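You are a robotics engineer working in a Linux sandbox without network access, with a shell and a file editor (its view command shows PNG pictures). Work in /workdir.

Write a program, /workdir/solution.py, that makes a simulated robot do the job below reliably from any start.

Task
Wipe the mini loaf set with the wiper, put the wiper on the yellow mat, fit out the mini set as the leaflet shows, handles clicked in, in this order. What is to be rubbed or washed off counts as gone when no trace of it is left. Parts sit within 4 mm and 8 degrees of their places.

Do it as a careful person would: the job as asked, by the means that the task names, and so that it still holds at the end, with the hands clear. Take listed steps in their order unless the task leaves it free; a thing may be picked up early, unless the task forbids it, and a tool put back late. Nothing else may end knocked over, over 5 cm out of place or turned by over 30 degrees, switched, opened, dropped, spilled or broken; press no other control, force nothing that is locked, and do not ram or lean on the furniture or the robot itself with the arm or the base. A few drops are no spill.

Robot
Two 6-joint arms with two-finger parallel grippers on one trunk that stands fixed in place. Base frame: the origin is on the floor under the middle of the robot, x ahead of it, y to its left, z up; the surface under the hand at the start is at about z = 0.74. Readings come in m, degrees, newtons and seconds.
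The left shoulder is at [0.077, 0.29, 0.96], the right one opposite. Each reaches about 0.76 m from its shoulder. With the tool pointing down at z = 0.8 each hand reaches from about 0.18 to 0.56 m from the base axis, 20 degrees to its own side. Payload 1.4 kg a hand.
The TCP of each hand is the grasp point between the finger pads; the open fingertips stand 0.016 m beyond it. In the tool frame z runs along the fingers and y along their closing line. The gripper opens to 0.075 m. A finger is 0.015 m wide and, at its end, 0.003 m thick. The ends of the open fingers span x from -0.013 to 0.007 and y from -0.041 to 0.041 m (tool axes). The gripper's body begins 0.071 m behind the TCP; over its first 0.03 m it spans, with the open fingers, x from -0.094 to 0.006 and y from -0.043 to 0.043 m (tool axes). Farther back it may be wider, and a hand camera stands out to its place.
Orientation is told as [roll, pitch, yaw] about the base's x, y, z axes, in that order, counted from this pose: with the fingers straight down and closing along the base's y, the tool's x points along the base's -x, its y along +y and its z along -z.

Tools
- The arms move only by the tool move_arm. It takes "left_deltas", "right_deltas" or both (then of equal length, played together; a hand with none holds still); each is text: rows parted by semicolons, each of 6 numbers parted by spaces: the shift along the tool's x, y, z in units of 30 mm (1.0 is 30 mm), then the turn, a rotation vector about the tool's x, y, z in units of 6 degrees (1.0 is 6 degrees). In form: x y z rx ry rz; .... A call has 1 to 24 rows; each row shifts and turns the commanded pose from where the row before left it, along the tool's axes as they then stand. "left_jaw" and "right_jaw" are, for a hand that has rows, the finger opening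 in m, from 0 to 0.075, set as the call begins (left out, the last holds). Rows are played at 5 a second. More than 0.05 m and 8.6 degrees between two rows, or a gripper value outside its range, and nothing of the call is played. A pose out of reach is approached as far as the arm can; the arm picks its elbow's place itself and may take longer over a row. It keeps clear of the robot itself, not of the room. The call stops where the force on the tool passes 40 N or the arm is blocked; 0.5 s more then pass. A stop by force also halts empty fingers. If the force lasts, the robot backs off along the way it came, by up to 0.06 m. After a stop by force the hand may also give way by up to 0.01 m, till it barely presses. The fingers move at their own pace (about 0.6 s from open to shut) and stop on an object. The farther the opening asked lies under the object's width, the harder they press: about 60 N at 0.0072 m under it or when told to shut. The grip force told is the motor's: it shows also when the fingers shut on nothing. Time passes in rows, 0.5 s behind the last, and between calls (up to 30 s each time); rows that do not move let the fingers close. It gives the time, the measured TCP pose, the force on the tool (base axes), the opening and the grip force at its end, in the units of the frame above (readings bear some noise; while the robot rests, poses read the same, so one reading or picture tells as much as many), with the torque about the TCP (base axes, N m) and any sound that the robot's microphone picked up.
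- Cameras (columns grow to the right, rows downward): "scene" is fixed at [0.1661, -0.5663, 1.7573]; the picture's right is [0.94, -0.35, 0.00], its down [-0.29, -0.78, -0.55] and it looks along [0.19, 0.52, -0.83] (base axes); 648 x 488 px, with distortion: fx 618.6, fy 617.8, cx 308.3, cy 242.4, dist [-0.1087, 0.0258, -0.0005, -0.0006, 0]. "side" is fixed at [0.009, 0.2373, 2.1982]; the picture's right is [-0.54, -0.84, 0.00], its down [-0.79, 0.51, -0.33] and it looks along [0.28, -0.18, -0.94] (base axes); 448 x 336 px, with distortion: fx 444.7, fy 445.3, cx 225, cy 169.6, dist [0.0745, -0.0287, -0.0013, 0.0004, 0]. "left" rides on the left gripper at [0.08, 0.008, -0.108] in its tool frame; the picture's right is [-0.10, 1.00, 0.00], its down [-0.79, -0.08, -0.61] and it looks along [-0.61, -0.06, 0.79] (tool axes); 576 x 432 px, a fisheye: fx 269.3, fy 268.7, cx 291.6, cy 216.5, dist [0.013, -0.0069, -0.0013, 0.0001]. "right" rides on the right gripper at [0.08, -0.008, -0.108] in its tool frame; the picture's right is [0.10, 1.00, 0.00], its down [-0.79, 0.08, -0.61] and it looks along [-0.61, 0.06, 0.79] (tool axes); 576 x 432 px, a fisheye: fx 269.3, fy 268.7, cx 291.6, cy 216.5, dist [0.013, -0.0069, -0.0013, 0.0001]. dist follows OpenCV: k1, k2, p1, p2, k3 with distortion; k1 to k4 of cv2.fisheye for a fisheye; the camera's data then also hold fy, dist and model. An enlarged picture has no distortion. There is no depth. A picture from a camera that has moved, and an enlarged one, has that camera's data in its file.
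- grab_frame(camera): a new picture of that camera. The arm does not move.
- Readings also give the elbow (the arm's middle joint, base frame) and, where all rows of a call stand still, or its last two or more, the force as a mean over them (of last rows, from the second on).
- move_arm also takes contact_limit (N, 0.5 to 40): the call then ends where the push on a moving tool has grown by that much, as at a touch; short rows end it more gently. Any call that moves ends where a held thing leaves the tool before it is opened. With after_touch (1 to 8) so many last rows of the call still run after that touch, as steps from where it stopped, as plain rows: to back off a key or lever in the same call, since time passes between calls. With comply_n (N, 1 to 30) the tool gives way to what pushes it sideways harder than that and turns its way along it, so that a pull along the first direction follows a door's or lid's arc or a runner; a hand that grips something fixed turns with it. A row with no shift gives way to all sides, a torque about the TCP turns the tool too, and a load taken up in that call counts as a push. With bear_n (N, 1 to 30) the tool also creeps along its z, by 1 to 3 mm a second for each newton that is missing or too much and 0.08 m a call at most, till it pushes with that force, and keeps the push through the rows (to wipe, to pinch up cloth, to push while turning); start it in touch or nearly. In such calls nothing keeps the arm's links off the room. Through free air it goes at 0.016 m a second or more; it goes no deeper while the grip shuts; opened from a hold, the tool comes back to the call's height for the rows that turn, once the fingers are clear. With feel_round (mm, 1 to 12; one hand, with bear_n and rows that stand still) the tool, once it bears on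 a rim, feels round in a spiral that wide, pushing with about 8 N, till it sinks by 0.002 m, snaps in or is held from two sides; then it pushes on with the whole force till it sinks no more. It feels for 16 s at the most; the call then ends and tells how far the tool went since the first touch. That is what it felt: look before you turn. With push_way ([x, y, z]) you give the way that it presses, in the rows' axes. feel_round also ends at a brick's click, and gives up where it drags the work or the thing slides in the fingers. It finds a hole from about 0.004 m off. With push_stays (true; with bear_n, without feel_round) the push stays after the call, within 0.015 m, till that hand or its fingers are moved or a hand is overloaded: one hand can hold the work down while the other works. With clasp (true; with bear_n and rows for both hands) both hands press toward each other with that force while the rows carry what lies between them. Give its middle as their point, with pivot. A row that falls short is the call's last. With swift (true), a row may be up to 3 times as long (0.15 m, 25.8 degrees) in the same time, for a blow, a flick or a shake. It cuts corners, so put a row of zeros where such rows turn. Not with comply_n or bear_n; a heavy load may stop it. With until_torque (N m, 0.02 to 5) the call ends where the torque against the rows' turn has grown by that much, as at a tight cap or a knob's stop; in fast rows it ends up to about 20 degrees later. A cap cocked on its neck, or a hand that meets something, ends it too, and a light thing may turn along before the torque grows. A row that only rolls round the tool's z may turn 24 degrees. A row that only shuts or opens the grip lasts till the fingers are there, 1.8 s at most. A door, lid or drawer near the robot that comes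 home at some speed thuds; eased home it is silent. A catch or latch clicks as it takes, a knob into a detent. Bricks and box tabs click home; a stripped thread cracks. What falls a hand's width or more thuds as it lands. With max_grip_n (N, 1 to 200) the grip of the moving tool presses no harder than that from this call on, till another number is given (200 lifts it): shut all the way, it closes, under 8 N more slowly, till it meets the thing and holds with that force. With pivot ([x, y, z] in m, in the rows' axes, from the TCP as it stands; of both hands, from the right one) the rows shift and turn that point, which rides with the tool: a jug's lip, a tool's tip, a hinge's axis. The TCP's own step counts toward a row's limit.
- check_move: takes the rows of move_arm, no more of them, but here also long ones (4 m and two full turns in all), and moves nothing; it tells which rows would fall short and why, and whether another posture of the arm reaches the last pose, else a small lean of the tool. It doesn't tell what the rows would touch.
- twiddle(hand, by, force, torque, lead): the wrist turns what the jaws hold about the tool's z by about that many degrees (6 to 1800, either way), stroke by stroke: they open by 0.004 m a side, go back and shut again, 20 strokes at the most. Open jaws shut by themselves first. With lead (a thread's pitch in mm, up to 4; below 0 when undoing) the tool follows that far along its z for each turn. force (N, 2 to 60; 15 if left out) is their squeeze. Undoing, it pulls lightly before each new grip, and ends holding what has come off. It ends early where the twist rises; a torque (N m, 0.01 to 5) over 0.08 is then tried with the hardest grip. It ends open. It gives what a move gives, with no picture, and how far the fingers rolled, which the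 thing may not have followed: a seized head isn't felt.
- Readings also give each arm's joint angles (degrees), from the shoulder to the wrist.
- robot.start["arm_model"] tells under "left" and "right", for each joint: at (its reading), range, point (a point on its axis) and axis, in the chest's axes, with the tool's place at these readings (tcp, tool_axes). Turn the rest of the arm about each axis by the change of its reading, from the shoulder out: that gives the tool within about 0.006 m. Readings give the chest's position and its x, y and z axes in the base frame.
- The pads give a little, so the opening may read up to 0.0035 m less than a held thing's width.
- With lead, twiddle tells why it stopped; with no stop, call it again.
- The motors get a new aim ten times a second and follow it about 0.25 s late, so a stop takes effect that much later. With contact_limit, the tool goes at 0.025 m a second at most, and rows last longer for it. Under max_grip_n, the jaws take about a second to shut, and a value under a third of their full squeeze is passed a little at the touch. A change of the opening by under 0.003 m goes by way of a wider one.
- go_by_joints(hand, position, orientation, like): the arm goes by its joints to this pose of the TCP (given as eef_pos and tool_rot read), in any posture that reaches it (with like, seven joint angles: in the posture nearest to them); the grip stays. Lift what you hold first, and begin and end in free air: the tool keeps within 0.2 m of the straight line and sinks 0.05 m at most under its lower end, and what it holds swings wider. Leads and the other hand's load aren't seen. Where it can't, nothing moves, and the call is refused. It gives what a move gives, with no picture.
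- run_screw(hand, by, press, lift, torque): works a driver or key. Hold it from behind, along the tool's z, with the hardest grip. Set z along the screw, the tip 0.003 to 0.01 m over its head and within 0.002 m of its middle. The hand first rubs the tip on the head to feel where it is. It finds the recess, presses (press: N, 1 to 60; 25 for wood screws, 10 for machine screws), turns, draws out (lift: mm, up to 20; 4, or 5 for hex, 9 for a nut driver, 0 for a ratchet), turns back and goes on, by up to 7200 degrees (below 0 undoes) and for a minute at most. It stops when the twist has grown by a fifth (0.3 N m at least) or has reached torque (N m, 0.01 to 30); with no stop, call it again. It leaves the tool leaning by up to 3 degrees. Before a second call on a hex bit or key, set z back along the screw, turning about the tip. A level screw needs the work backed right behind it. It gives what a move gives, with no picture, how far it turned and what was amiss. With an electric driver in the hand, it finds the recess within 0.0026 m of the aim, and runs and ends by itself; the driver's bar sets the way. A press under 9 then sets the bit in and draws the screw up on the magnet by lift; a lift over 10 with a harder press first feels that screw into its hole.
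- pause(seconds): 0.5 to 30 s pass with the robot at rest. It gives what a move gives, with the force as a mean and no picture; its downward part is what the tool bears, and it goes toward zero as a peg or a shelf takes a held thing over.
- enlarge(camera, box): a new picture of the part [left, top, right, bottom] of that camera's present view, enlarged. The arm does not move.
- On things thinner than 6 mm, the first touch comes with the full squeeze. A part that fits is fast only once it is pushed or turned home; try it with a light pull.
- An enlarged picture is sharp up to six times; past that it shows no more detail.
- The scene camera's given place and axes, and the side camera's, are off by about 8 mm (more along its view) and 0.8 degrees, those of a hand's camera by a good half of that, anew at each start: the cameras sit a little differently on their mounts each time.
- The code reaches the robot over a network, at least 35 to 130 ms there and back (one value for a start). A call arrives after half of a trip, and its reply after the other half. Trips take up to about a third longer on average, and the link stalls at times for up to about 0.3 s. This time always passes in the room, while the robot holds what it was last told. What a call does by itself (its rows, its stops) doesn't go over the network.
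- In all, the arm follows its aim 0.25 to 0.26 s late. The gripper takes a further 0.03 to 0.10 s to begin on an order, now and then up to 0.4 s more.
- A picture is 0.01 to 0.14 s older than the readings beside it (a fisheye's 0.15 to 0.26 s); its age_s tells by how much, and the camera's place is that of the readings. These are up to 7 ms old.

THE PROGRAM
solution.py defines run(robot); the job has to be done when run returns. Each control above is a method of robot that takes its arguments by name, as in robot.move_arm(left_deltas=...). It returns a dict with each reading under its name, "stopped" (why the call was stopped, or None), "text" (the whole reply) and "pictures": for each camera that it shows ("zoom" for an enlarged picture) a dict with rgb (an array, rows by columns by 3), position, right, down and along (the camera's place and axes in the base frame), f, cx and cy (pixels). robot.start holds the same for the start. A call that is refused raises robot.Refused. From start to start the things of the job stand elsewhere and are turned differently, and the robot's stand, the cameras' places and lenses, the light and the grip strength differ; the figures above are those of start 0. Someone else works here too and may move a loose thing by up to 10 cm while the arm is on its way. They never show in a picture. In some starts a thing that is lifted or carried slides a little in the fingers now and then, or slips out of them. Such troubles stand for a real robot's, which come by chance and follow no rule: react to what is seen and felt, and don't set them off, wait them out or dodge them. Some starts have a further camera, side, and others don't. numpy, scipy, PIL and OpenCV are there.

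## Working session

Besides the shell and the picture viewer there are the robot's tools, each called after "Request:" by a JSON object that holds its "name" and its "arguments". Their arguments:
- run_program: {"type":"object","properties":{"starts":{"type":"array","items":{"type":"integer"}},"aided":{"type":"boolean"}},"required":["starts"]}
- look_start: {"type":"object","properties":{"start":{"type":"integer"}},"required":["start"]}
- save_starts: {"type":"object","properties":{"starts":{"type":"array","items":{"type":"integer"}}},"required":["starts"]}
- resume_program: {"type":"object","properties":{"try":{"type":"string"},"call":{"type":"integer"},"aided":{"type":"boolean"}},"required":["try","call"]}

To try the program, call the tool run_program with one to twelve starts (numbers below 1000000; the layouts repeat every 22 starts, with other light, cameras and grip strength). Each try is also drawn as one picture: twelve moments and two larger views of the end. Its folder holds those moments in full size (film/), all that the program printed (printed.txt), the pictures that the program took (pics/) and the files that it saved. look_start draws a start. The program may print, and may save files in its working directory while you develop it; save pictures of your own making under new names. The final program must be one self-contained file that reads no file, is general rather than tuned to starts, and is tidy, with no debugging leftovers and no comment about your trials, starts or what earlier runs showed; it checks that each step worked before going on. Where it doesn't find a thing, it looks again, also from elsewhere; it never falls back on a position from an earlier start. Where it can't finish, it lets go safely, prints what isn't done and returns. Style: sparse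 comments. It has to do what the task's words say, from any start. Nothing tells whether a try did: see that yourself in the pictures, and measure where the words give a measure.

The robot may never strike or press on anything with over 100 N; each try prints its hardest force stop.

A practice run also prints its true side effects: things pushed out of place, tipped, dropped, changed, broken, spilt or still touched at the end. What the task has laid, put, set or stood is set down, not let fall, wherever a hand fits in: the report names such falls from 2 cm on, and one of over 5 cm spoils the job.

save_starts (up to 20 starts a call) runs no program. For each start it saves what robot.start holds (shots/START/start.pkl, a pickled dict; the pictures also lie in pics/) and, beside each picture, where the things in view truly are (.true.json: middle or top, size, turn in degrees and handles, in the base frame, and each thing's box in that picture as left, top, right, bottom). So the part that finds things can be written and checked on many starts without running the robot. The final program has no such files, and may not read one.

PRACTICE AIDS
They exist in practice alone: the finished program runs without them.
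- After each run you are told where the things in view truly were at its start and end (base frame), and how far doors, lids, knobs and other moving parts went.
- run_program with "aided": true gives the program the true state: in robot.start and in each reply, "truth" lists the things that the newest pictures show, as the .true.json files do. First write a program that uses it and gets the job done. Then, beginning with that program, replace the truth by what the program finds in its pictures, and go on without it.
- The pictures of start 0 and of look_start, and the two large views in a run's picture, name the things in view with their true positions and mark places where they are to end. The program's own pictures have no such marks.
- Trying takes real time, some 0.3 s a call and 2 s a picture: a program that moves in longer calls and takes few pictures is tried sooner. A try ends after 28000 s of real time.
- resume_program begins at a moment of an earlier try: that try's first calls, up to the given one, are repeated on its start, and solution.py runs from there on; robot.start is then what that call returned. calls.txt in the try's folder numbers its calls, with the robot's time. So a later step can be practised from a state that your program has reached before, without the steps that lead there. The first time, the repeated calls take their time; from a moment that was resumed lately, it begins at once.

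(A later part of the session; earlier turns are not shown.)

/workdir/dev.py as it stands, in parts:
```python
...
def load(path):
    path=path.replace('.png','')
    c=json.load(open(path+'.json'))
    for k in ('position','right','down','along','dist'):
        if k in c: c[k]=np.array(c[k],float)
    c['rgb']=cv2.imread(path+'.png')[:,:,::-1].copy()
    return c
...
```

```bash
cd /workdir; cat src/b_vision.py; cat src/c_shapes.py
```

```text
# ---------------------------------------------------------------- pictures

class Shape:
    """Edge samples and opaque four-sided faces of a rigid thing, given in mm."""

    def __init__(self):
        self.P, self.D = np.zeros((0, 3)), np.zeros((0, 3))
        self.radius, self.tag = np.zeros(0), np.zeros(0, str)
        self.faces = np.zeros((0, 4, 3))

    def line(self, a, b, tag, radius=0.0, step=4.0, n=None):
        a, b = np.array(a, float), np.array(b, float)
        n = n or max(1, round(norm(b - a) / step))
        P = (a + np.outer((np.arange(n) + 0.5) / n, b - a)) * MM
        for r in ([radius, -radius] if radius else [0.0]):
            self.P, self.D = np.r_[self.P, P], np.r_[self.D, np.tile(unit(b - a), (n, 1))]
            self.radius, self.tag = np.r_[self.radius, [r * MM] * n], np.r_[self.tag, [tag] * n]

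    def ring(self, c, r, tag, n=8):
        for t in np.arange(n) * 2 * np.pi / n:
            p, d = c + r * np.array([np.cos(t), np.sin(t), 0]), np.array([-np.sin(t), np.cos(t), 0])
            self.line(p - d, p + d, tag, n=1)

    def face(self, *corners):
        self.faces = np.r_[self.faces, np.array([corners], float) * MM]

    def band(self, lower, upper):
        for i in range(4):
            self.face(lower[i - 1], lower[i], upper[i], upper[i - 1])

    def block(self, lower, upper):
        self.band(lower, upper)
        self.face(*lower)
        self.face(*upper)

    def outline(self, T):
        """Sample points in the camera's frame; those of a rod lie on its silhouette."""
        P, D = apply(T, self.P), self.D @ T[:3, :3].T
        return P + self.radius[:, None] * unit(np.cross(D, P)), D


def oblong(x0, x1, y0, y1, z):
    return [(x0, y0, z), (x1, y0, z), (x1, y1, z), (x0, y1, z)]


def hidden(P, faces, slack=0.4 * MM):
    """Which points lie behind one of the faces, all in the camera's frame."""
    if not len(faces) or not len(P):
        return np.zeros(len(P), bool)
    sides = np.cross(faces, np.roll(faces, -1, 1))
    s = (P @ sides.reshape(-1, 3).T).reshape(len(P), -1, 4)
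    within = (s > 0).all(2) | (s < 0).all(2)
    n = unit(np.cross(faces[:, 2] - faces[:, 0], faces[:, 3] - faces[:, 1]))
    d = (n * faces.mean(1)).sum(1)
    n, d = n * np.sign(d)[:, None], np.abs(d)
    return (within & (P @ n.T > d + slack)).any(1)


class View:
    """A picture with its lens; pose is the camera's place in the base frame."""
    BINS = 8

    def __init__(self, picture):
        self.c, self.rgb = picture, picture['rgb']
        axes = np.stack([picture['right'], picture['down'], picture['along']], 1)
        self.told = frame(picture['position'], Rotation.from_matrix(axes).as_matrix())
        self.pose, self.cov = self.told, spread(7, 0.7)
        self.cover = np.zeros((0, 4, 3))
        self.fisheye = picture.get('model') == 'fisheye'
        self.h, self.w = self.rgb.shape[:2]
        self.grad = self.maps = None

    def project(self, P):
        c, (x, y, z) = self.c, np.moveaxis(P, -1, 0)
        k = c.get('dist', np.zeros(5))
        if self.fisheye:
            r = np.hypot(x, y) + 1e-12
            t = np.arctan2(r, z)
            g = t * (1 + k[0] * t ** 2 + k[1] * t ** 4 + k[2] * t ** 6 + k[3] * t ** 8) / r
            x, y = x * g, y * g
        else:
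            x, y = (np.clip(v / np.maximum(z, 1e-4), -4, 4) for v in (x, y))
            r = np.minimum(x * x + y * y, 1.0)
            g = 1 + k[0] * r + k[1] * r ** 2 + k[4] * r ** 3
            x, y = (x * g + 2 * k[2] * x * y + k[3] * (r + 2 * x * x),
                    y * g + k[2] * (r + 2 * y * y) + 2 * k[3] * x * y)
        return np.stack([c['cx'] + c['f'] * x, c['cy'] + c.get('fy', c['f']) * y], -1) - 0.5

    def in_sight(self, P, margin=4):
        u, v = np.moveaxis(self.project(P), -1, 0)
        ok = (u > margin) & (u < self.w - 1 - margin) & (v > margin) & (v < self.h - 1 - margin)
        return ok & (P[..., 2] > (0.5 if self.fisheye else 0.2) * norm(P, axis=-1))

    def gradients(self):
        if self.grad is None:
            soft = cv2.GaussianBlur(np.log(self.rgb.astype(np.float32) + 0.3 * self.rgb.mean()), (0, 0), 0.8)
            self.grad = np.dstack([cv2.Sobel(soft, -1, 1, 0) / 8, cv2.Sobel(soft, -1, 0, 1) / 8])
        return self.grad

    @staticmethod
    def strength(gx, gy, nx, ny):
        across = norm(gx * nx + gy * ny, axis=-1)
        return np.maximum(across - 0.8 * norm(gy * nx - gx * ny, axis=-1), 0)

    def edge_maps(self):
        """Per edge direction and per tolerance, how surely an edge passes each pixel."""
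        if self.maps is None:
            g = self.gradients()
            u, v = np.meshgrid(np.arange(self.w, dtype=np.float32), np.arange(self.h, dtype=np.float32))
            self.maps = {r: np.zeros((self.BINS, self.h, self.w), np.float32) for r in (1, 2, 4)}
            for b in range(self.BINS):
                nx, ny = float(np.cos(b * np.pi / self.BINS)), float(np.sin(b * np.pi / self.BINS))
                s = self.strength(g[..., :3], g[..., 3:], nx, ny)
                crest = np.all([s >= cv2.remap(s, u + k * nx, v + k * ny, cv2.INTER_LINEAR) for k in (-1, 1)], 0)
                s = crest * s * s / (s * s + EDGE ** 2)
                for r in self.maps:
                    disc = cv2.getStructuringElement(cv2.MORPH_ELLIPSE, (2 * r + 1, 2 * r + 1))
                    m = cv2.GaussianBlur(cv2.dilate(s, disc), (0, 0), 0.6 * r)
                    self.maps[r][b, 1:-1, 1:-1] = (m - 0.5 * cv2.blur(m, (31, 31)))[1:-1, 1:-1]
        return self.maps

    def profiles(self, uv, n, reach):
        """Edge strength along the normals n, in half-pixel steps."""
        d = np.arange(-2 * reach, 2 * reach + 1) / 2
        at = (uv[:, None] + d[:, None] * n[:, None]).astype(np.float32)
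        g = self.gradients()
        gx, gy = (cv2.remap(np.ascontiguousarray(part), at[..., 0], at[..., 1], cv2.INTER_CUBIC)
                  for part in (g[..., :3], g[..., 3:]))
        return d, self.strength(gx, gy, n[:, 0, None, None], n[:, 1, None, None])

    def samples(self, shape, T, cover=None):
        """Pixels, normals and their change with a twist of the shape at T in the camera's frame."""
        P, D = shape.outline(T)
        uv = self.project(P)
        t = self.project(P + 1e-4 * D) - uv
        moves = np.stack([np.broadcast_to(a, P.shape) for a in T[:3, :3].T]
                         + [np.cross(a, P - T[:3, 3]) for a in T[:3, :3].T], 1)
        J = (self.project(P[:, None] + 1e-5 * moves) - uv[:, None]) / 1e-5
        seen = self.in_sight(P) & (norm(np.cross(D, unit(P)), axis=1) > 0.25)
        if cover is not None:
            seen[seen] = ~hidden(P[seen], np.r_[apply(T, shape.faces), self.cover, cover])
        return uv, unit(t[:, ::-1] * [1, -1]), J, seen


EDGE = 0.025
NO_FACES = np.zeros((0, 4, 3))


class Fit:
    """A shape's pose in a camera's frame, with its covariance and the share of edges that were met."""

    def __init__(self, T, cov, score, count, off):
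        self.T, self.cov, self.score, self.count, self.off = T, cov, score, count, off


def edge_offsets(view, uv, n, reach):
    """Offsets of the edge crests along each normal, and how sure each is."""
    d, s = view.profiles(uv, n, reach)
    a, b, c = s[:, :-2], s[:, 1:-1], s[:, 2:]
    crest = (b > a) & (b >= c)
    at = d[1:-1] + 0.25 * (a - c) / np.minimum(a - 2 * b + c, -1e-9) * crest
    return at, crest * b * b / (b * b + EDGE ** 2)


def refine(view, shape, T, prior, cov, cover=NO_FACES, widths=(2.0, 1.4, 1.0, 0.7, 0.7)):
    """Draws the shape's edges onto the picture's."""
    known = inv(cov)
    seen = view.samples(shape, T, cover)[3]
    if seen.sum() < 8:
        return Fit(T, cov, 0.0, 0, 0.0)
    share = min(1.0, 40 / seen.sum())
    for width in widths:
        uv, n, J, _ = (v[seen] for v in view.samples(shape, T))
        A = (J * n[:, None]).sum(2)
        at, sure = edge_offsets(view, uv, n, int(3 * width) + 1)
        step, away = np.zeros(6), untwist(inv(prior) @ T)
        for _ in range(6):
            w = sure * np.exp(-0.5 * ((at - (A @ step)[:, None]) / width) ** 2)
            total = w.sum(1)
            aim = (w * at).sum(1) / (total + 1e-9)
            weight = share * total / (total + 0.25) / 0.5 ** 2
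            H = (A.T * weight) @ A + known
            step = np.linalg.solve(H, A.T @ (weight * aim) - known @ away)
        T = T @ twist(step)
    away = untwist(inv(prior) @ T)
    return Fit(T, inv(H), float(w.max(1).mean()), int(seen.sum()), float(np.sqrt(away @ known @ away)))


def locate(view, shape, prior, cov, cover=NO_FACES, tries=6):
    """Finds the shape within about three deviations of the prior, in the camera's frame."""
    uv, n, J, seen = view.samples(shape, prior, cover)
    if seen.sum() < 8:
        return Fit(prior, cov, 0.0, 0, 0.0)
    rng = np.random.default_rng(0)
    pick = rng.permutation(np.flatnonzero(seen))[:400]
    L = np.linalg.cholesky(cov + 1e-14 * np.eye(6))
    B = np.einsum('nkd,kj->jnd', J[pick], L)
    _, sigma, axes = np.linalg.svd(B.reshape(6, -1).T / np.sqrt(len(pick)), full_matrices=False)
    B, L = np.einsum('ij,jnd->ind', axes, B).astype(np.float32), L @ axes.T
    layer = np.round(np.arctan2(n[pick, 1], n[pick, 0]) * view.BINS / np.pi).astype(int) % view.BINS
    maps, base = view.edge_maps(), uv[pick].astype(np.float32) + 0.5

    def worth(Z, r, count):
        out = []
        for z in np.array_split(Z, len(Z) // 4000 + 1):
            at = (base[:count] + np.tensordot(z.astype(np.float32), B[:, :count], 1)).astype(np.int32)
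            out.append(maps[r][layer[:count], at[..., 1].clip(0, view.h - 1), at[..., 0].clip(0, view.w - 1)].mean(1))
        return np.concatenate(out) - 0.004 * (Z * Z).sum(1)

    def best_apart(Z, value, keep, apart):
        chosen = []
        for i in np.argsort(-value)[:40 * keep]:
            if not chosen or norm((Z[chosen] - Z[i]) * sigma, axis=1).min() > apart:
                chosen.append(i)
                if len(chosen) == keep:
                    break
        return Z[chosen]

    count = int(np.clip(6 * np.prod(np.maximum(1.0, sigma * 0.8)), 300, 100000))
    Z = np.r_[np.zeros((1, 6)), 1.25 * rng.standard_normal((count, 6))]
    Z = best_apart(Z, worth(Z, 4, 120), 120, 4.0)
    for r, jump, keep in ((4, 2.0, 60), (2, 1.2, 24), (1, 0.6, tries)):
        value = worth(Z, r, 400)
        for _ in range(10):
            trial = Z[:, None] + rng.standard_normal((len(Z), 12, 6)) * np.minimum(0.6, jump / (sigma + 1e-9))
            v = worth(trial.reshape(-1, 6), r, 400).reshape(len(Z), -1)
            better = v.max(1) > value
            Z[better], value[better] = trial[better, v.argmax(1)[better]], v.max(1)[better]
        Z = best_apart(Z, value, keep, r + 0.5)
    fits = [refine(view, shape, prior @ twist(L @ z), prior, cov, cover) for z in Z]
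    return max(fits, key=lambda f: f.score * min(1.0, f.count / seen.sum()) ** 0.3 - 0.003 * f.off ** 2)


# ---------------------------------------------------------------- shapes (mm, z from the thing's foot)

PITCH = 98.0
from types import SimpleNamespace as NS
PAR = dict(
    set=dict(rx=80.2, ry=37.3, rz=55.9, rr=2.3, fx=71, fy=28, fz=7.5, sx=80.5, sxi=78, sy=147, syi=144.5, sz=46.8, sz0=22,
             kx=40, ky=151.9, kz=46.8, kr=5.1, kri=3.0, pitch=98.0),
    floor=dict(hx=70, hy=26.9, z=6, h0=18, hp=14, hq=14, hr=2.6, cx=4.5, cy=20, cz=23.8),
    lid=dict(x0=-84, x1=84.5, hy=41.8, z=9.4, sy=41.9, t0=-83.6, t1=-81.1, ty=20, tz=29.3, h0=-22.6, h1=25.4, hr=1.85),
    rack=dict(x0=-55, x1=55, y0=-130.6, y1=41.1, z=18),
    divider=dict(t=0.8, top=31.3, low=27.7, h=40),
    handle=dict(x=40, r=2.4, gx=31, gr=7.35, gz=61))


def make_set(p=PAR['set']):
    s, p = Shape(), NS(**p)
    bead = [(p.rr * np.cos(a), p.rz + p.rr * np.sin(a)) for a in np.radians([-60, 0, 60, 120, 180, 240])]
    for y in (-p.pitch, 0, p.pitch):
        for j, (out, z) in enumerate(bead[:5]):
            for k in (-1, 1):
                s.line((-p.rx + 7, y + k * (p.ry + out), z), (p.rx - 7, y + k * (p.ry + out), z), 'rimL%d' % j, n=14)
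                s.line((k * (p.rx + out), y - p.ry + 7, z), (k * (p.rx + out), y + p.ry - 7, z), 'rimS%d' % j, n=9)
        rings = [oblong(-p.rx - out, p.rx + out, y - p.ry - out, y + p.ry + out, z) for out, z in bead]
        for i in range(3):
            s.band(rings[i], rings[i + 3])
        s.band(oblong(-p.fx, p.fx, y - p.fy, y + p.fy, p.fz), rings[5])
        s.face(*oblong(-p.fx, p.fx, y - p.fy, y + p.fy, p.fz))
    for k in (-1, 1):
        for x, z, tag in ((p.sx, p.sz, 'strapO'), (p.sxi, p.sz, 'strapI'), (p.sx, p.sz0, 'strapB')):
            s.line((k * x, -p.sy, z), (k * x, p.sy, z), tag, n=36)
        for y, z, tag in ((p.sy, p.sz, 'endO'), (p.syi, p.sz, 'endI'), (p.sy, p.sz0, 'endB')):
            s.line((-p.sxi, k * y, z), (p.sxi, k * y, z), tag, n=20)
        for x in (-p.kx, p.kx):
            s.ring((x, k * p.ky, p.kz), p.kr, 'sockO', 12)
            s.ring((x, k * p.ky, p.kz), p.kri, 'sockI', 8)
            s.line((x, k * p.ky, p.kz - 22), (x, k * p.ky, p.kz - 2), 'sockS', p.kr, n=4)
            s.line((np.sign(x) * p.sx, k * p.sy, p.sz0), (np.sign(x) * p.sx, k * p.sy, p.sz), 'corner', n=5)
            s.block(oblong(x - 3.5, x + 3.5, k * 147, k * 155.5, 20), oblong(x - 3.5, x + 3.5, k * 147, k * 155.5, p.kz))
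    s.band(oblong(-p.sx, p.sx, -p.sy, p.sy, p.sz0), oblong(-p.sx, p.sx, -p.sy, p.sy, p.sz))
    return s


def make_floor(p=PAR['floor']):
    s, p = Shape(), NS(**p)
    for k in (-1, 1):
        s.line((-p.hx + 3, k * p.hy, p.z), (p.hx - 3, k * p.hy, p.z), 'long', n=26)
        s.line((k * p.hx, -p.hy + 3, p.z), (k * p.hx, p.hy - 3, p.z), 'short', n=12)
        for i in range(4):
            for y in (-p.hq, 0, p.hq):
                s.ring((k * (p.h0 + i * p.hp), y, p.z), p.hr, 'hole', 6)
        s.line((k * p.cx, -p.cy, p.cz), (k * p.cx, p.cy, p.cz), 'cheek', n=10)
        for y in (-p.cy, p.cy):
            s.line((k * p.cx, y, p.z), (k * p.cx, y, p.cz), 'cheekV', n=4)
    s.block(oblong(-p.cx, p.cx, -p.cy, p.cy, p.z), oblong(-p.cx, p.cx, -p.cy, p.cy, p.cz))
    s.face(*oblong(-p.hx, p.hx, -p.hy, p.hy, p.z))
    return s


def make_lid(p=PAR['lid']):
    s, p = Shape(), NS(**p)
    for k in (-1, 1):
        s.line((p.x0, k * p.hy, p.z), (p.x1, k * p.hy, p.z), 'side', n=32)
        s.line((p.x0, k * p.sy, 0), (p.x1, k * p.sy, 0), 'foot', n=16)
        s.line((p.x1, k * p.sy, 1), (p.x1, k * p.sy, p.z - 1), 'nose', n=3)
        s.line((p.x0, k * p.ty, p.z), (p.x0, k * p.hy, p.z), 'back', n=6)
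        for x in (p.t0, p.t1):
            s.line((x, k * p.ty, p.z + 1), (x, k * p.ty, p.tz - 1), 'tabV', n=4)
    s.line((p.x1, -p.hy, p.z), (p.x1, p.hy, p.z), 'front', n=24)
    for x in (p.t0, p.t1):
        s.line((x, -p.ty, p.tz), (x, p.ty, p.tz), 'tabT', n=8)
    for x in (p.h0, p.h1):
        s.ring((x, 0, p.z), p.hr, 'hole', 8)
    s.block(oblong(p.x0, p.x1, -p.hy, p.hy, 0), oblong(p.x0, p.x1, -p.hy, p.hy, p.z))
    s.block(oblong(p.t0, p.t1, -p.ty, p.ty, p.z), oblong(p.t0, p.t1, -p.ty, p.ty, p.tz))
    return s


def make_rack(p=PAR['rack']):
    s, p = Shape(), NS(**p)
    for z in (0, p.z):
        c = oblong(p.x0, p.x1, p.y0, p.y1, z)
        for i in range(4):
            s.line(c[i - 1], c[i], 'top' if z else 'foot', n=24 if z else 12)
    s.block(oblong(p.x0, p.x1, p.y0, p.y1, 0), oblong(p.x0, p.x1, p.y0, p.y1, p.z))
    return s


def make_divider(p=PAR['divider']):
    s, p = Shape(), NS(**p)
    for x in (-p.t, p.t):
        c = [(x, -p.low, 0), (x, p.low, 0), (x, p.top, p.h), (x, -p.top, p.h)]
        for i, tag in enumerate(('side', 'low', 'side', 'top')):
            s.line(c[i - 1], c[i], tag, n=12 if tag == 'side' else 16)
    s.block(oblong(-p.t, p.t, -p.low, p.low, 0), oblong(-p.t, p.t, -p.top, p.top, p.h))
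    return s


def make_handle(p=PAR['handle']):
    s, p = Shape(), NS(**p)
    for k in (-1, 1):
        s.line((k * p.x, 0, 3), (k * p.x, 0, p.gz - 8), 'leg', p.r, n=16)
        s.line((k * p.gx, 0, p.gz), (k * p.gx + k * 4, 0, p.gz), 'neck', p.r, n=2)
    s.line((-p.gx + 2, 0, p.gz), (p.gx - 2, 0, p.gz), 'grip', p.gr, n=16)
    s.block(oblong(-p.gx, p.gx, -5, 5, p.gz - 5), oblong(-p.gx, p.gx, -5, 5, p.gz + 5))
    return s


def gripper_faces(width):
    """The fingers and the body, a little stouter than they are, in the tool's frame."""
    s = Shape()
    for k in (-1, 1):
        y = width / MM / 2
        cuts = [oblong(back, 9, k * (y + inner), k * (y + outer), z) for z, back, inner, outer in
                ((17.5, -7, -1, 4.5), (-14, -36, -0.5, 15), (-30, -65, 0, 22), (-50, -95, 0, 33), (-72, -95, 0, 33))]
        for lower, upper in zip(cuts, cuts[1:]):
            s.block(lower, upper)
    s.block(oblong(-95, 9, -56, 56, -62), oblong(-95, 9, -56, 56, -105))
    return s.faces
```

```bash
cd /workdir; cat src/base0.py; cat dev.py; cat w/e1.py; cat py; cat mont.py
```

```text
import numpy as np, cv2, pickle
from scipy.spatial.transform import Rotation
DOWN = np.diag([-1.0, 1.0, -1.0])
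def turn(axis, deg):
    v = np.zeros(3); v['xyz'.index(axis)] = np.radians(deg)
    return Rotation.from_rotvec(v).as_matrix()
def frame(p, R=np.eye(3)):
    T = np.eye(4); T[:3, :3] = R; T[:3, 3] = p
    return T
def tool(p, yaw=0.0, lean=0.0, roll=0.0):
    return frame(p, turn('z', yaw) @ turn('y', -lean) @ turn('x', roll) @ DOWN)
inv = np.linalg.inv
def rotvec(R): return Rotation.from_matrix(R).as_rotvec()
def rotmat(v): return Rotation.from_rotvec(v).as_matrix()
def ik(side, T):
    s = 1 if side == 'left' else -1
    x, z = T[:3, 0], T[:3, 2]
    W = T[:3, 3] - 0.1664 * z - 0.044 * x - [0.06, 0.3 * s, 0.96]
    az = np.arctan2(W[1], W[0])
    e = np.array([np.cos(az), np.sin(az), 0]); n = np.array([-e[1], e[0], 0])
    pit = np.arctan2(z @ e, -z[2])
    r = np.hypot(W[0], W[1]) - 0.074 * np.sin(pit) - 0.02
    h = W[2] + 0.074 * np.cos(pit)
    d = np.hypot(r, h)
    L1, L2 = 0.264, 0.2522
    bend = np.arccos(np.clip((d * d - L1 * L1 - L2 * L2) / (2 * L1 * L2), -1, 1))
    q2 = np.arctan2(r, h) - np.arctan2(L2 * np.sin(bend), L1 + L2 * np.cos(bend))
    a5 = e * np.cos(pit) + np.array([0, 0, np.sin(pit)])
    q6 = np.arctan2(np.cross(a5, -x) @ -z, a5 @ -x)
    q = np.degrees([-s * az, q2, bend - np.radians(-13.76) , np.pi - pit - q2 - bend - np.radians(13.76), np.pi / 2 + np.arcsin(z @ n), q6])
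    return q, L1 + L2 - d
class Arm:
    def __init__(s, robot, side):
        s.robot, s.side = robot, side
        s.read(robot.start); s.cmd = s.pose.copy()
    def read(s, r):
        s.r = r
        s.pose = frame(r[s.side + '_eef_pos'], Rotation.from_euler('xyz', r[s.side + '_tool_rot'], degrees=True).as_matrix() @ DOWN)
        s.force = np.array(r[s.side + '_wrist_force']); s.width = r[s.side + '_gripper_width']
    def rows(s, goals, step=0.03, deg=7):
        out = []; T = s.cmd
        for G in goals:
            w = rotvec(T[:3, :3].T @ G[:3, :3]); d = G[:3, 3] - T[:3, 3]
            n = max(1, int(np.ceil(max(np.linalg.norm(d) / step, np.degrees(np.linalg.norm(w)) / deg) - 1e-6)))
            out += [frame(T[:3, 3] + d * k / n, T[:3, :3] @ rotmat(w * k / n)) for k in range(1, n + 1)]
            T = G
        return out
    def go(s, *goals, step=0.03, deg=7, jaw=None, **kw):
        path = s.rows(goals, step, deg)
        for i in range(0, len(path), 24):
            txt = []
            for G in path[i:i + 24]:
                D = inv(s.cmd) @ G
                txt.append(' '.join('%.5f' % v for v in [*(D[:3, 3] / 0.03), *(np.degrees(rotvec(D[:3, :3])) / 6)]))
                s.cmd = G
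            a = {s.side + '_deltas': ';'.join(txt)}
            if jaw is not None: a[s.side + '_jaw'] = jaw
            s.read(s.robot.move_arm(**a, **kw))
            extra = [l for l in s.r['text'].split('\n') if not l.startswith(('clock', 'left_', 'right_', 'chest', 'left joints', 'right joints'))]
            if extra: print('TEXT', extra)
            if s.r['stopped']:
                print('stopped:', s.r['stopped'])
                s.cmd = s.pose.copy(); return False
        return True
    def show(s, tag=''):
        print(tag, s.side, s.r['clock'], np.round(s.pose[:3, 3], 4), s.r[s.side + '_tool_rot'], 'lag', np.round(1000 * (s.pose[:3, 3] - s.cmd[:3, 3]), 1), 'F', s.force, 'w', s.width, s.r[s.side + '_joint angles'])
def project(c, P):
    d = np.asarray(P, float) - c['position']
    x, y, z = d @ c['right'], d @ c['down'], d @ c['along']
    if c.get('model') == 'fisheye':
        r = np.hypot(x, y) + 1e-12; t = np.arctan2(r, z); k = c['dist']
        g = t * (1 + k[0] * t**2 + k[1] * t**4 + k[2] * t**6 + k[3] * t**8) / r
        x, y = x * g, y * g
    else:
        x, y = x / z, y / z
        if 'dist' in c:
            k = c['dist']; r2 = x * x + y * y; g = 1 + k[0] * r2 + k[1] * r2**2 + k[4] * r2**3
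            x, y = x * g + 2 * k[2] * x * y + k[3] * (r2 + 2 * x * x), y * g + k[2] * (r2 + 2 * y * y) + 2 * k[3] * x * y
    return np.stack([c['cx'] + c['f'] * x, c['cy'] + c.get('fy', c['f']) * y], -1)
def zoom_at(robot, name, cam, P, half):
    u, v = project(cam, P); h = half * cam['f'] / np.linalg.norm(np.array(P) - cam['position'])
    H, W = cam['rgb'].shape[:2]
    k = 1 if cam.get('model') == 'fisheye' else .75
    b = [max(0, u - h), max(0, v - h * k), min(W, u + h), min(H, v + h * k)]
    if b[2] - b[0] < 10 or b[3] - b[1] < 10: return None

    return robot.enlarge(camera=name, box=[int(x) for x in b])['pictures']['zoom']
import json,glob,cv2,numpy as np,pickle,sys,os,time
for _f in sorted(glob.glob('/workdir/src/[a-y]_*.py')): exec(compile(open(_f).read(),_f,'exec'))
from mont import mont
np.set_printoptions(precision=2,suppress=True,linewidth=170)
def load(path):
    path=path.replace('.png','')
    c=json.load(open(path+'.json'))
    for k in ('position','right','down','along','dist'):
        if k in c: c[k]=np.array(c[k],float)
    c['rgb']=cv2.imread(path+'.png')[:,:,::-1].copy()
    return c
def pic(run,n,start='*'):
    return load(glob.glob(f'/workdir/runs/{run:03d}_start{start}/pics/{n:03d}_*.png')[0])
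def truth(i):
    th={}
    for f in glob.glob(f'/workdir/shots/{i%22}/pics/*.true.json'):
        for x in json.load(open(f))['things']:
            th[(x['name'],tuple(x.get('centre',x.get('top'))))]=x
    return [th[k] for k in sorted(th)]
def named(i,name): return [t for t in truth(i) if name in t['name']]
def overlay(view,items,scale=2,gamma=0.7,crop=None):
    im=cv2.resize(view.rgb[:,:,::-1],None,fx=scale,fy=scale,interpolation=cv2.INTER_CUBIC)
    im=(255*(im/255.)**gamma).astype(np.uint8)
    for it in items:
        shape,T,col=it[:3]
        uv,n,J,seen=view.samples(shape,T,it[3] if len(it)>3 else NO_FACES)
        for p in ((uv[seen]+0.5)*scale-0.5): cv2.circle(im,(int(p[0]*8),int(p[1]*8)),8,col,-1,cv2.LINE_AA,3)
    if crop: im=im[crop[1]*scale:crop[3]*scale,crop[0]*scale:crop[2]*scale].copy()
    return im
def rect(v,origin,ax,ay,w,h,res=0.0002,grid=0.01,gamma=0.75):
    u=np.arange(-w/2,w/2,res); vv=np.arange(-h/2,h/2,res)
    P=np.array(origin)+u[None,:,None]*np.array(ax)-vv[:,None,None]*np.array(ay)
    uv=v.project(apply(inv(v.pose),P)).astype(np.float32)
    im=cv2.remap(v.rgb[:,:,::-1],uv[...,0],uv[...,1],cv2.INTER_CUBIC)
    im=(255*(im/255.)**gamma).astype(np.uint8)
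    for k in range(-30,31):
        x=int(round((k*grid+w/2)/res)); y=int(round((-k*grid+h/2)/res))
        cv2.putText(im,str(round(k*grid*1000)),(x-5,12),0,0.4,(0,255,255)); cv2.putText(im,str(round(k*grid*1000)),(2,y+4),0,0.4,(0,255,255))
        for j in range(-30,31):
            cv2.circle(im,(x,int(round((-j*grid+h/2)/res))),1,(0,0,255),-1)
    return im
def mmdeg(T):
    v=untwist(T); return np.r_[v[:3]*1000,np.degrees(v[3:])]
def run(robot):
    sc = robot.start['pictures']['scene']
    T=robot.start['truth']
    sy=[t for t in T if t['name']=='mini loaf set'][0]['centre'][1]
    out=[]
    for P in [[x,sy+y,0.775] for x in (0.49,0.59) for y in (-0.125,0,0.125)]+[[0.56,sy-0.234,0.76],[0.56,sy-0.325,0.78]]:
        out.append(zoom_at(robot,'scene',sc,P,0.075))
    for t in T:
        if 'lid' in t['name'] or 'floor' in t['name']: out.append(zoom_at(robot,'scene',sc,t['centre'],0.11))
    pickle.dump(out,open('zooms.pkl','wb'))
#!/bin/bash
cd /workdir; PYTHONPATH=/workdir:$PYTHONPATH exec python3 "$@"
import sys,cv2,numpy as np
def mont(files,out,cols=2,scale=1.0,gamma=1.0,label=True):
    ims=[]
    for f in files:
        im=cv2.imread(f) if isinstance(f,str) else f
        if scale!=1: im=cv2.resize(im,None,fx=scale,fy=scale,interpolation=cv2.INTER_AREA if scale<1 else cv2.INTER_CUBIC)
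        if gamma!=1: im=(255*(im/255.)**gamma).astype(np.uint8)
        if label and isinstance(f,str): cv2.putText(im,f.split('/')[-1][:-4],(5,18),0,0.6,(0,255,255),2)
        ims.append(im)
    h=max(i.shape[0] for i in ims); w=max(i.shape[1] for i in ims)
    ims=[cv2.copyMakeBorder(i,0,h-i.shape[0],0,w-i.shape[1],0) for i in ims]
    while len(ims)%cols: ims.append(ims[0]*0)
    cv2.imwrite(out,np.vstack([np.hstack(ims[r:r+cols]) for r in range(0,len(ims),cols)]))
if __name__=='__main__':
    mont(sys.argv[5:],sys.argv[1],int(sys.argv[2]),float(sys.argv[3]),float(sys.argv[4]))
```

View /workdir/start0/pics/000_scene.png

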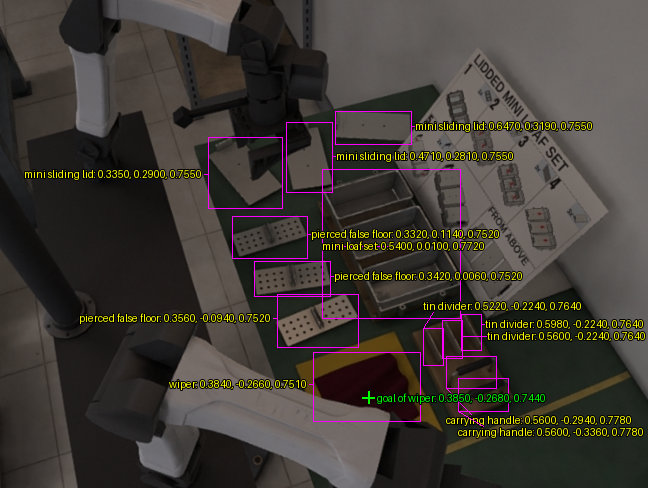

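```bash
cd /workdir; for r in runs/*; do echo $r $(ls $r/pics/*.png | wc -l); done; ls runs/003_start3/pics runs/004_start12/pics; cat shots/3/pics/000_scene.true.json | head -c 3000
```

```text
runs/003_start3 11
runs/004_start12 13
runs/005_start3 16
runs/006_start3 9
runs/007_start3 28
runs/008_start0 40
runs/008_start3 40
runs/008_start7 40
runs/009_start10 18
runs/009_start3 18
runs/009_start7 18
runs/003_start3/pics:
000_left.json
000_left.png
000_right.json
000_right.png
000_scene.json
000_scene.png
000_side.json
000_side.png
001_zoom.json
001_zoom.png
002_zoom.json
002_zoom.png
003_zoom.json
003_zoom.png
004_zoom.json
004_zoom.png
005_zoom.json
005_zoom.png
006_zoom.json
006_zoom.png
007_zoom.json
007_zoom.png

runs/004_start12/pics:
000_left.json
000_left.png
000_right.json
000_right.png
000_scene.json
000_scene.png
000_side.json
000_side.png
001_zoom.json
001_zoom.png
002_zoom.json
002_zoom.png
003_zoom.json
003_zoom.png
004_zoom.json
004_zoom.png
005_zoom.json
005_zoom.png
006_zoom.json
006_zoom.png
007_zoom.json
007_zoom.png
008_zoom.json
008_zoom.png
009_zoom.json
009_zoom.png
{"time_s": 0.0, "things": [{"name": "wiper", "centre": [0.384, -0.216, 0.751], "corners": [[0.313, -0.291, 0.746], [0.456, -0.272, 0.744], [0.455, -0.148, 0.744], [0.309, -0.149, 0.744]], "top_z": 0.766, "box": [256, 333, 351, 415]}, {"name": "mini loaf set", "centre": [0.54, 0.06, 0.772], "size": [0.314, 0.165, 0.052], "yaw": -90.0, "tilt": 0, "foot_top_z": [0.746, 0.798], "box": [355, 160, 453, 310]}, {"name": "yellow mat", "top": [0.385, -0.218, 0.744], "size": [0.21, 0.19], "yaw": -90.0}, {"name": "pierced false floor", "centre": [0.352, 0.152, 0.752], "size": [0.054, 0.14, 0.024], "yaw": -85.0, "tilt": 0, "foot_top_z": [0.74, 0.764], "box": [264, 182, 337, 209]}, {"name": "tin divider",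 "centre": [0.522, -0.174, 0.764], "size": [0.063, 0.002, 0.04], "yaw": -90.0, "tilt": 0, "foot_top_z": [0.744, 0.784], "box": [390, 325, 395, 368]}, {"name": "mini sliding lid", "centre": [0.328, 0.311, 0.755], "size": [0.084, 0.168, 0.03], "yaw": -15.0, "tilt": 0, "foot_top_z": [0.74, 0.77], "box": [261, 106, 324, 172]}, {"name": "pierced false floor", "centre": [0.354, 0.051, 0.752], "size": [0.054, 0.14, 0.024], "yaw": -88.0, "tilt": 0, "foot_top_z": [0.74, 0.764], "box": [259, 224, 336, 252]}, {"name": "tin divider", "centre": [0.56, -0.174, 0.764], "size": [0.063, 0.002, 0.04], "yaw": -90.0, "tilt": 0, "foot_top_z": [0.744, 0.784], "box": [413, 327, 420, 369]}, {"name": "mini sliding lid", "centre": [0.458, 0.345, 0.755], "size": [0.084, 0.168, 0.03], "yaw": -174.0, "tilt": 0, "foot_top_z": [0.74, 0.77], "box": [333, 94, 381, 160]}, {"name": "pierced false floor", "centre": [0.354, -0.04, 0.752], "size": [0.054, 0.14, 0.024], "yaw": -83.0, "tilt": 0, "foot_top_z": [0.74, 0.764], "box": [255, 264, 335, 296]}, {"name": "tin divider", "centre": [0.598, -0.174, 0.764], "size": [0.063, 0.002, 0.04], "yaw": -90.0, "tilt": 0, "foot_top_z": [0.744, 0.784], "box": [437, 328, 443, 370]}, {"name": "mini sliding lid", "centre": [0.571, 0.331, 0.755], "size": [0.084, 0.168, 0.03], "yaw": 177.0, "tilt": 0, "foot_top_z": [0.74, 0.77], "box": [388, 100, 430, 167]}, {"name": "carrying handle", "centre": [0.56, -0.244, 0.778], "size": [0.015, 0.085, 0.068], "yaw": -90.0, "tilt": 3, "foot_top_z": [0.744, 0.812], "box": [389, 373, 449, 398]}, {"name": "carrying handle", "centre": [0.56, -0.286, 0.778], "size": [0.015, 0.085, 0.068], "yaw": -90.0, "tilt": 3, "foot_top_z": [0.744, 0.812], "box": [390, 400, 451, 424]}, {"name": "red spacer", "centre": [0.325, -0.565, 0.752], "size": [0.02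, 0.02, 0.024], "yaw": 180.0, "tilt": 0, "foot_top_z": [0.74, 0.764]}, {"name": "five-hole plate", "centre": [0.385, -0.435, 0.748], "size": [0.156, 0.156, 0.016], "yaw": -65.0, "tilt": 0, "foot_top_z": [0.74, 0.756], "box": [240, 464, 351, 509]}]}
```

```bash
cd /workdir; python3 mont.py w/a.png 3 0.8 0.7 runs/003_start3/pics/00[1-6]_zoom.png
```

```text
(no output)
```

View /workdir/w/a.png

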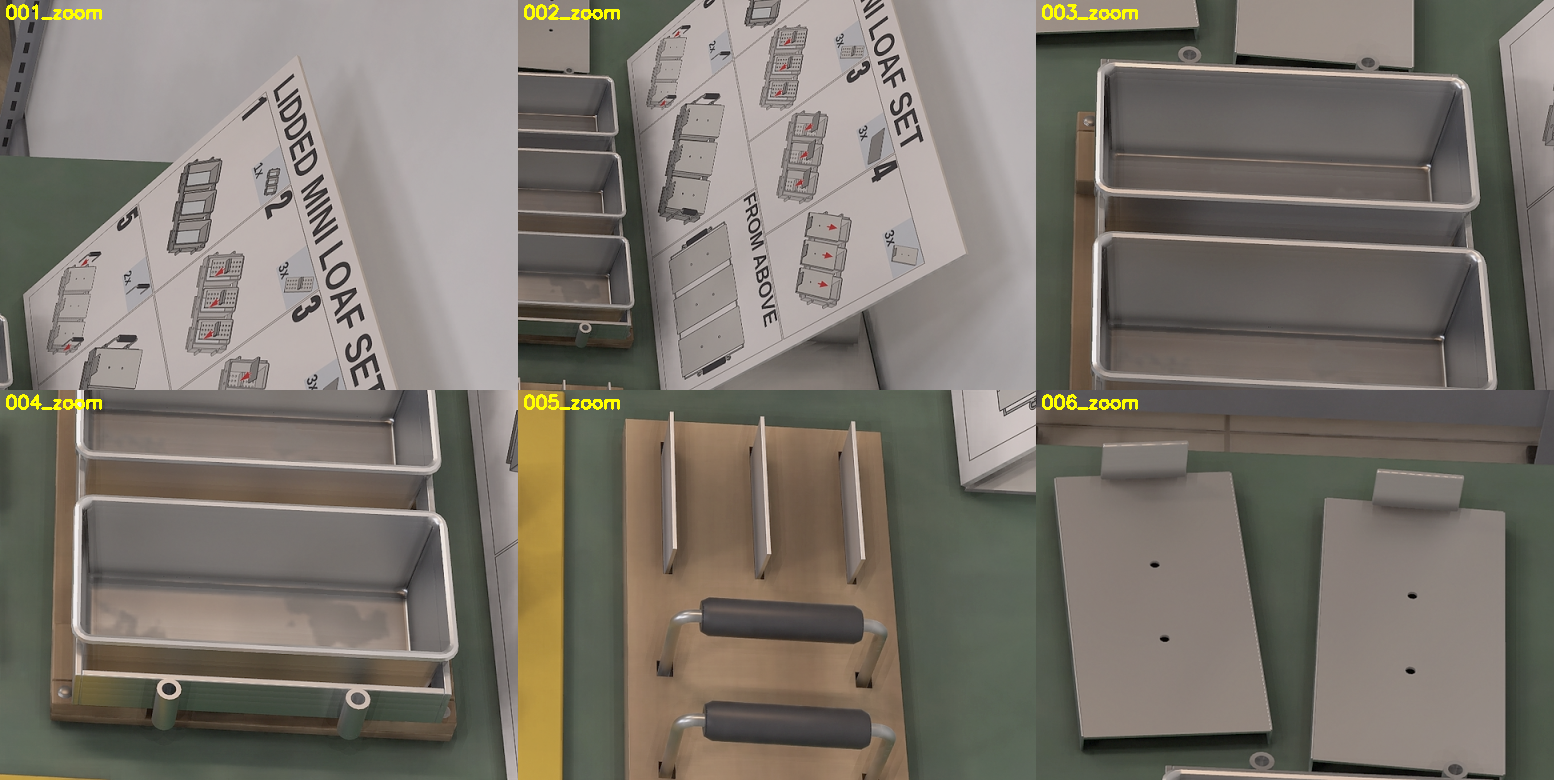

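```bash
cd /workdir; cat w/t4.py | head -80; ./py -c "
import pickle
b=pickle.load(open('w/ba.pkl','rb')); print(type(b), b.keys() if hasattr(b,'keys') else len(b))
for k in b: 
    v=b[k]; print(k,type(v),len(v)); 
    for x in v: print('  ',type(x), len(x) if hasattr(x,'__len__') else '')
s=pickle.load(open('shots/0/start.pkl','rb')); print(s.keys()); print(s['arm_model']); print(s['text'])
"
```

```text
from dev import *
z={s:pickle.load(open(f'runs/009_start{s}/zooms.pkl','rb')) for s in (3,10,7)}
b=lambda c:c['rgb'][:,:,::-1].copy()
mont([b(z[10][2]),b(z[10][7]),b(z[7][6]),b(z[7][7]),b(z[10][11]),b(z[7][13])],'w/a.png',3,gamma=0.7)
<class 'dict'> dict_keys([3, 0, 7])
3 <class 'tuple'> 3
   <class 'list'> 36
   <class 'list'> 3
   <class 'numpy.ndarray'> 36
0 <class 'tuple'> 3
   <class 'list'> 36
   <class 'list'> 3
   <class 'numpy.ndarray'> 36
7 <class 'tuple'> 3
   <class 'list'> 36
   <class 'list'> 3
   <class 'numpy.ndarray'> 36
dict_keys(['stopped', 'text', 'clock', 'left_eef_pos', 'left_tool_rot', 'left_wrist_force', 'left_torque', 'left_gripper_width', 'left_gripper_force', 'left_joint angles', 'left_elbow', 'right_eef_pos', 'right_tool_rot', 'right_wrist_force', 'right_torque', 'right_gripper_width', 'right_gripper_force', 'right_joint angles', 'right_elbow', 'chest position', 'chest axes', 'pictures', 'arm_model'])
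{'left': {'at': [30.91, 15.28, 0.0, 87.24, 77.33, 89.76, 30.66], 'range': [[-148.0, 173.0], [-88.0, 118.0], [0.0, 0.0], [2.0, 175.0], [-88.0, 88.0], [2.0, 178.0], [-118.0, 118.0]], 'point': [[0.06, 0.3, -0.0409], [0.0771, 0.2897, 0.0], [0.0771, 0.2897, 0.0], [0.1369, 0.254, 0.2547], [0.3532, 0.1244, 0.2601], [0.3873, 0.1041, 0.1862], [0.3534, 0.1242, 0.1508]], 'axis': [[0.0, 0.0, -1.0], [0.5137, 0.858, 0.0], [0.0, 0.0, 0.0], [0.5137, 0.858, 0.0], [0.5137, 0.858, 0.0], [0.858, -0.5137, 0.0025], [0.0, 0.0048, 1.0]], 'slides': [False, False, False, False, False, False, False], 'tcp': [0.3094, 0.1237, 0.0198], 'tool_axes': [[-1.0, 0.0043, 0.0], [0.0043, 1.0, -0.0048], [0.0, -0.0048, -1.0]]}, 'right': {'at': [-36.44, 4.44, 0.0, 100.34, 74.68, 90.8, -36.27], 'range': [[-148.0, 173.0], [-88.0, 118.0], [0.0, 0.0], [2.0, 175.0], [-88.0, 88.0], [2.0, 178.0], [-118.0, 118.0]], 'point': [[0.06, -0.3, -0.0409], [0.0761, -0.3119, 0.0], [0.0761, -0.3119, 0.0], [0.0925, -0.324, 0.2632], [0.2954, -0.4738, 0.2587], [0.3278, -0.4977, 0.1851], [0.296, -0.4748, 0.1494]], 'axis': [[0.0, 0.0, 1.0], [0.594, 0.8045, 0.0], [0.0, 0.0, 0.0], [0.594, 0.8045, 0.0], [0.594, 0.8045, 0.0], [-0.8044, 0.594, -0.0095], [-0.0006, -0.0168, -0.9999]], 'slides': [False, False, False, False, False, False, False], 'tcp': [0.2519, -0.4769, 0.0185], 'tool_axes': [[-1.0, 0.0032, 0.0006], [0.0031, 0.9999, -0.0169], [-0.0006, -0.0168, -0.9999]]}}
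clock: 0.0
left_eef_pos: [0.3096, 0.1235, 0.9798]
left_tool_rot: [-0.3, 0.0, -0.3]
left_wrist_force: [0.4, 0.5, -0.2]
left_torque: [0.01, 0.04, 0.01]
left_gripper_width: 0.075
left_gripper_force: 0.1
left_joint angles: [30.9, 15.3, 0.0, 87.2, 77.3, 89.8, 30.7]
left_elbow: [0.1382, 0.2507, 1.2173]
right_eef_pos: [0.2518, -0.4769, 0.9784]
right_tool_rot: [-1.0, 0.0, -0.2]
right_wrist_force: [-0.3, 0.8, 0.4]
right_torque: [0.02, -0.04, 0.01]
right_gripper_width: 0.0751
right_gripper_force: 0.0
right_joint angles: [-36.4, 4.4, 0.0, 100.3, 74.7, 90.8, -36.3]
right_elbow: [0.0932, -0.3252, 1.2226]
chest position: [0.0001, 0.0001, 0.96]
chest axes: [[1.0, -0.0004, 0.0], [0.0004, 1.0, 0.0], [0.0, 0.0, 1.0]]
```

```bash
cd /workdir; cat w/t5.py | head -80; cat runs/008_start0/printed.txt | head -50
```

```text
from w.cal import *
par=pickle.load(open('w/par.pkl','rb')); par['set'].update(sx=81.7)
S=make_set(par['set']); S.P,S.D,S.radius=[a[~np.isin(S.tag,['boardL','boardS'])] for a in (S.P,S.D,S.radius)]
W=flat(0.54,0.06); ims=[]
for n,zs in ((18,(19,20)),(10,(11,12))):
    v=View(pic(7,n)); pose=v.told@inv(frame([0.08,0.008,-0.108],Rotation.from_matrix(np.array([[-0.10,1,0],[-0.79,-0.08,-0.61],[-0.61,-0.06,0.79]]).T).as_matrix()))
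    v.cover=apply(inv(v.told)@pose,gripper_faces(0.075))
    f=locate(v,S,inv(v.told)@W,carried(spread(5,2.5),inv(W)@pose@frame([-0.02,0,-0.06]))); print(f.score)
    for z in zs[:1] if n==18 else zs[1:]:
        u=View(pic(7,z)); T=inv(u.told)@v.told@f.T
        im=overlay(u,[(S,T,(0,0,255))],scale=1.5,gamma=1)
        # cross-section rulers
        for c,ax in (([-80.3,110,56.5],0),([-60,135.4,56.5],1)):
            for a in range(-3,4):
                for b in range(-3,3):
                    if a and b: continue
                    P=np.array(c,float); P[ax]+=a; P[2]+=b
                    p=(u.project(apply(T,P*MM))+0.5)*1.5; cv2.circle(im,(int(p[0]),int(p[1])),2,(255,0,0) if b else (0,160,0),-1)
        ims.append(im)
mont(ims,'w/a.png',2)
TEXT ['right hand out of reach, approached as far as the arm can: row 19 (row 19: the arm would meet the other arm; short by 0.005 m and 0.0 degrees)']
TEXT ['right hand out of reach, approached as far as the arm can: row 7 (row 7: the arm would meet the other arm; short by 0.011 m and 4.0 degrees)']
```

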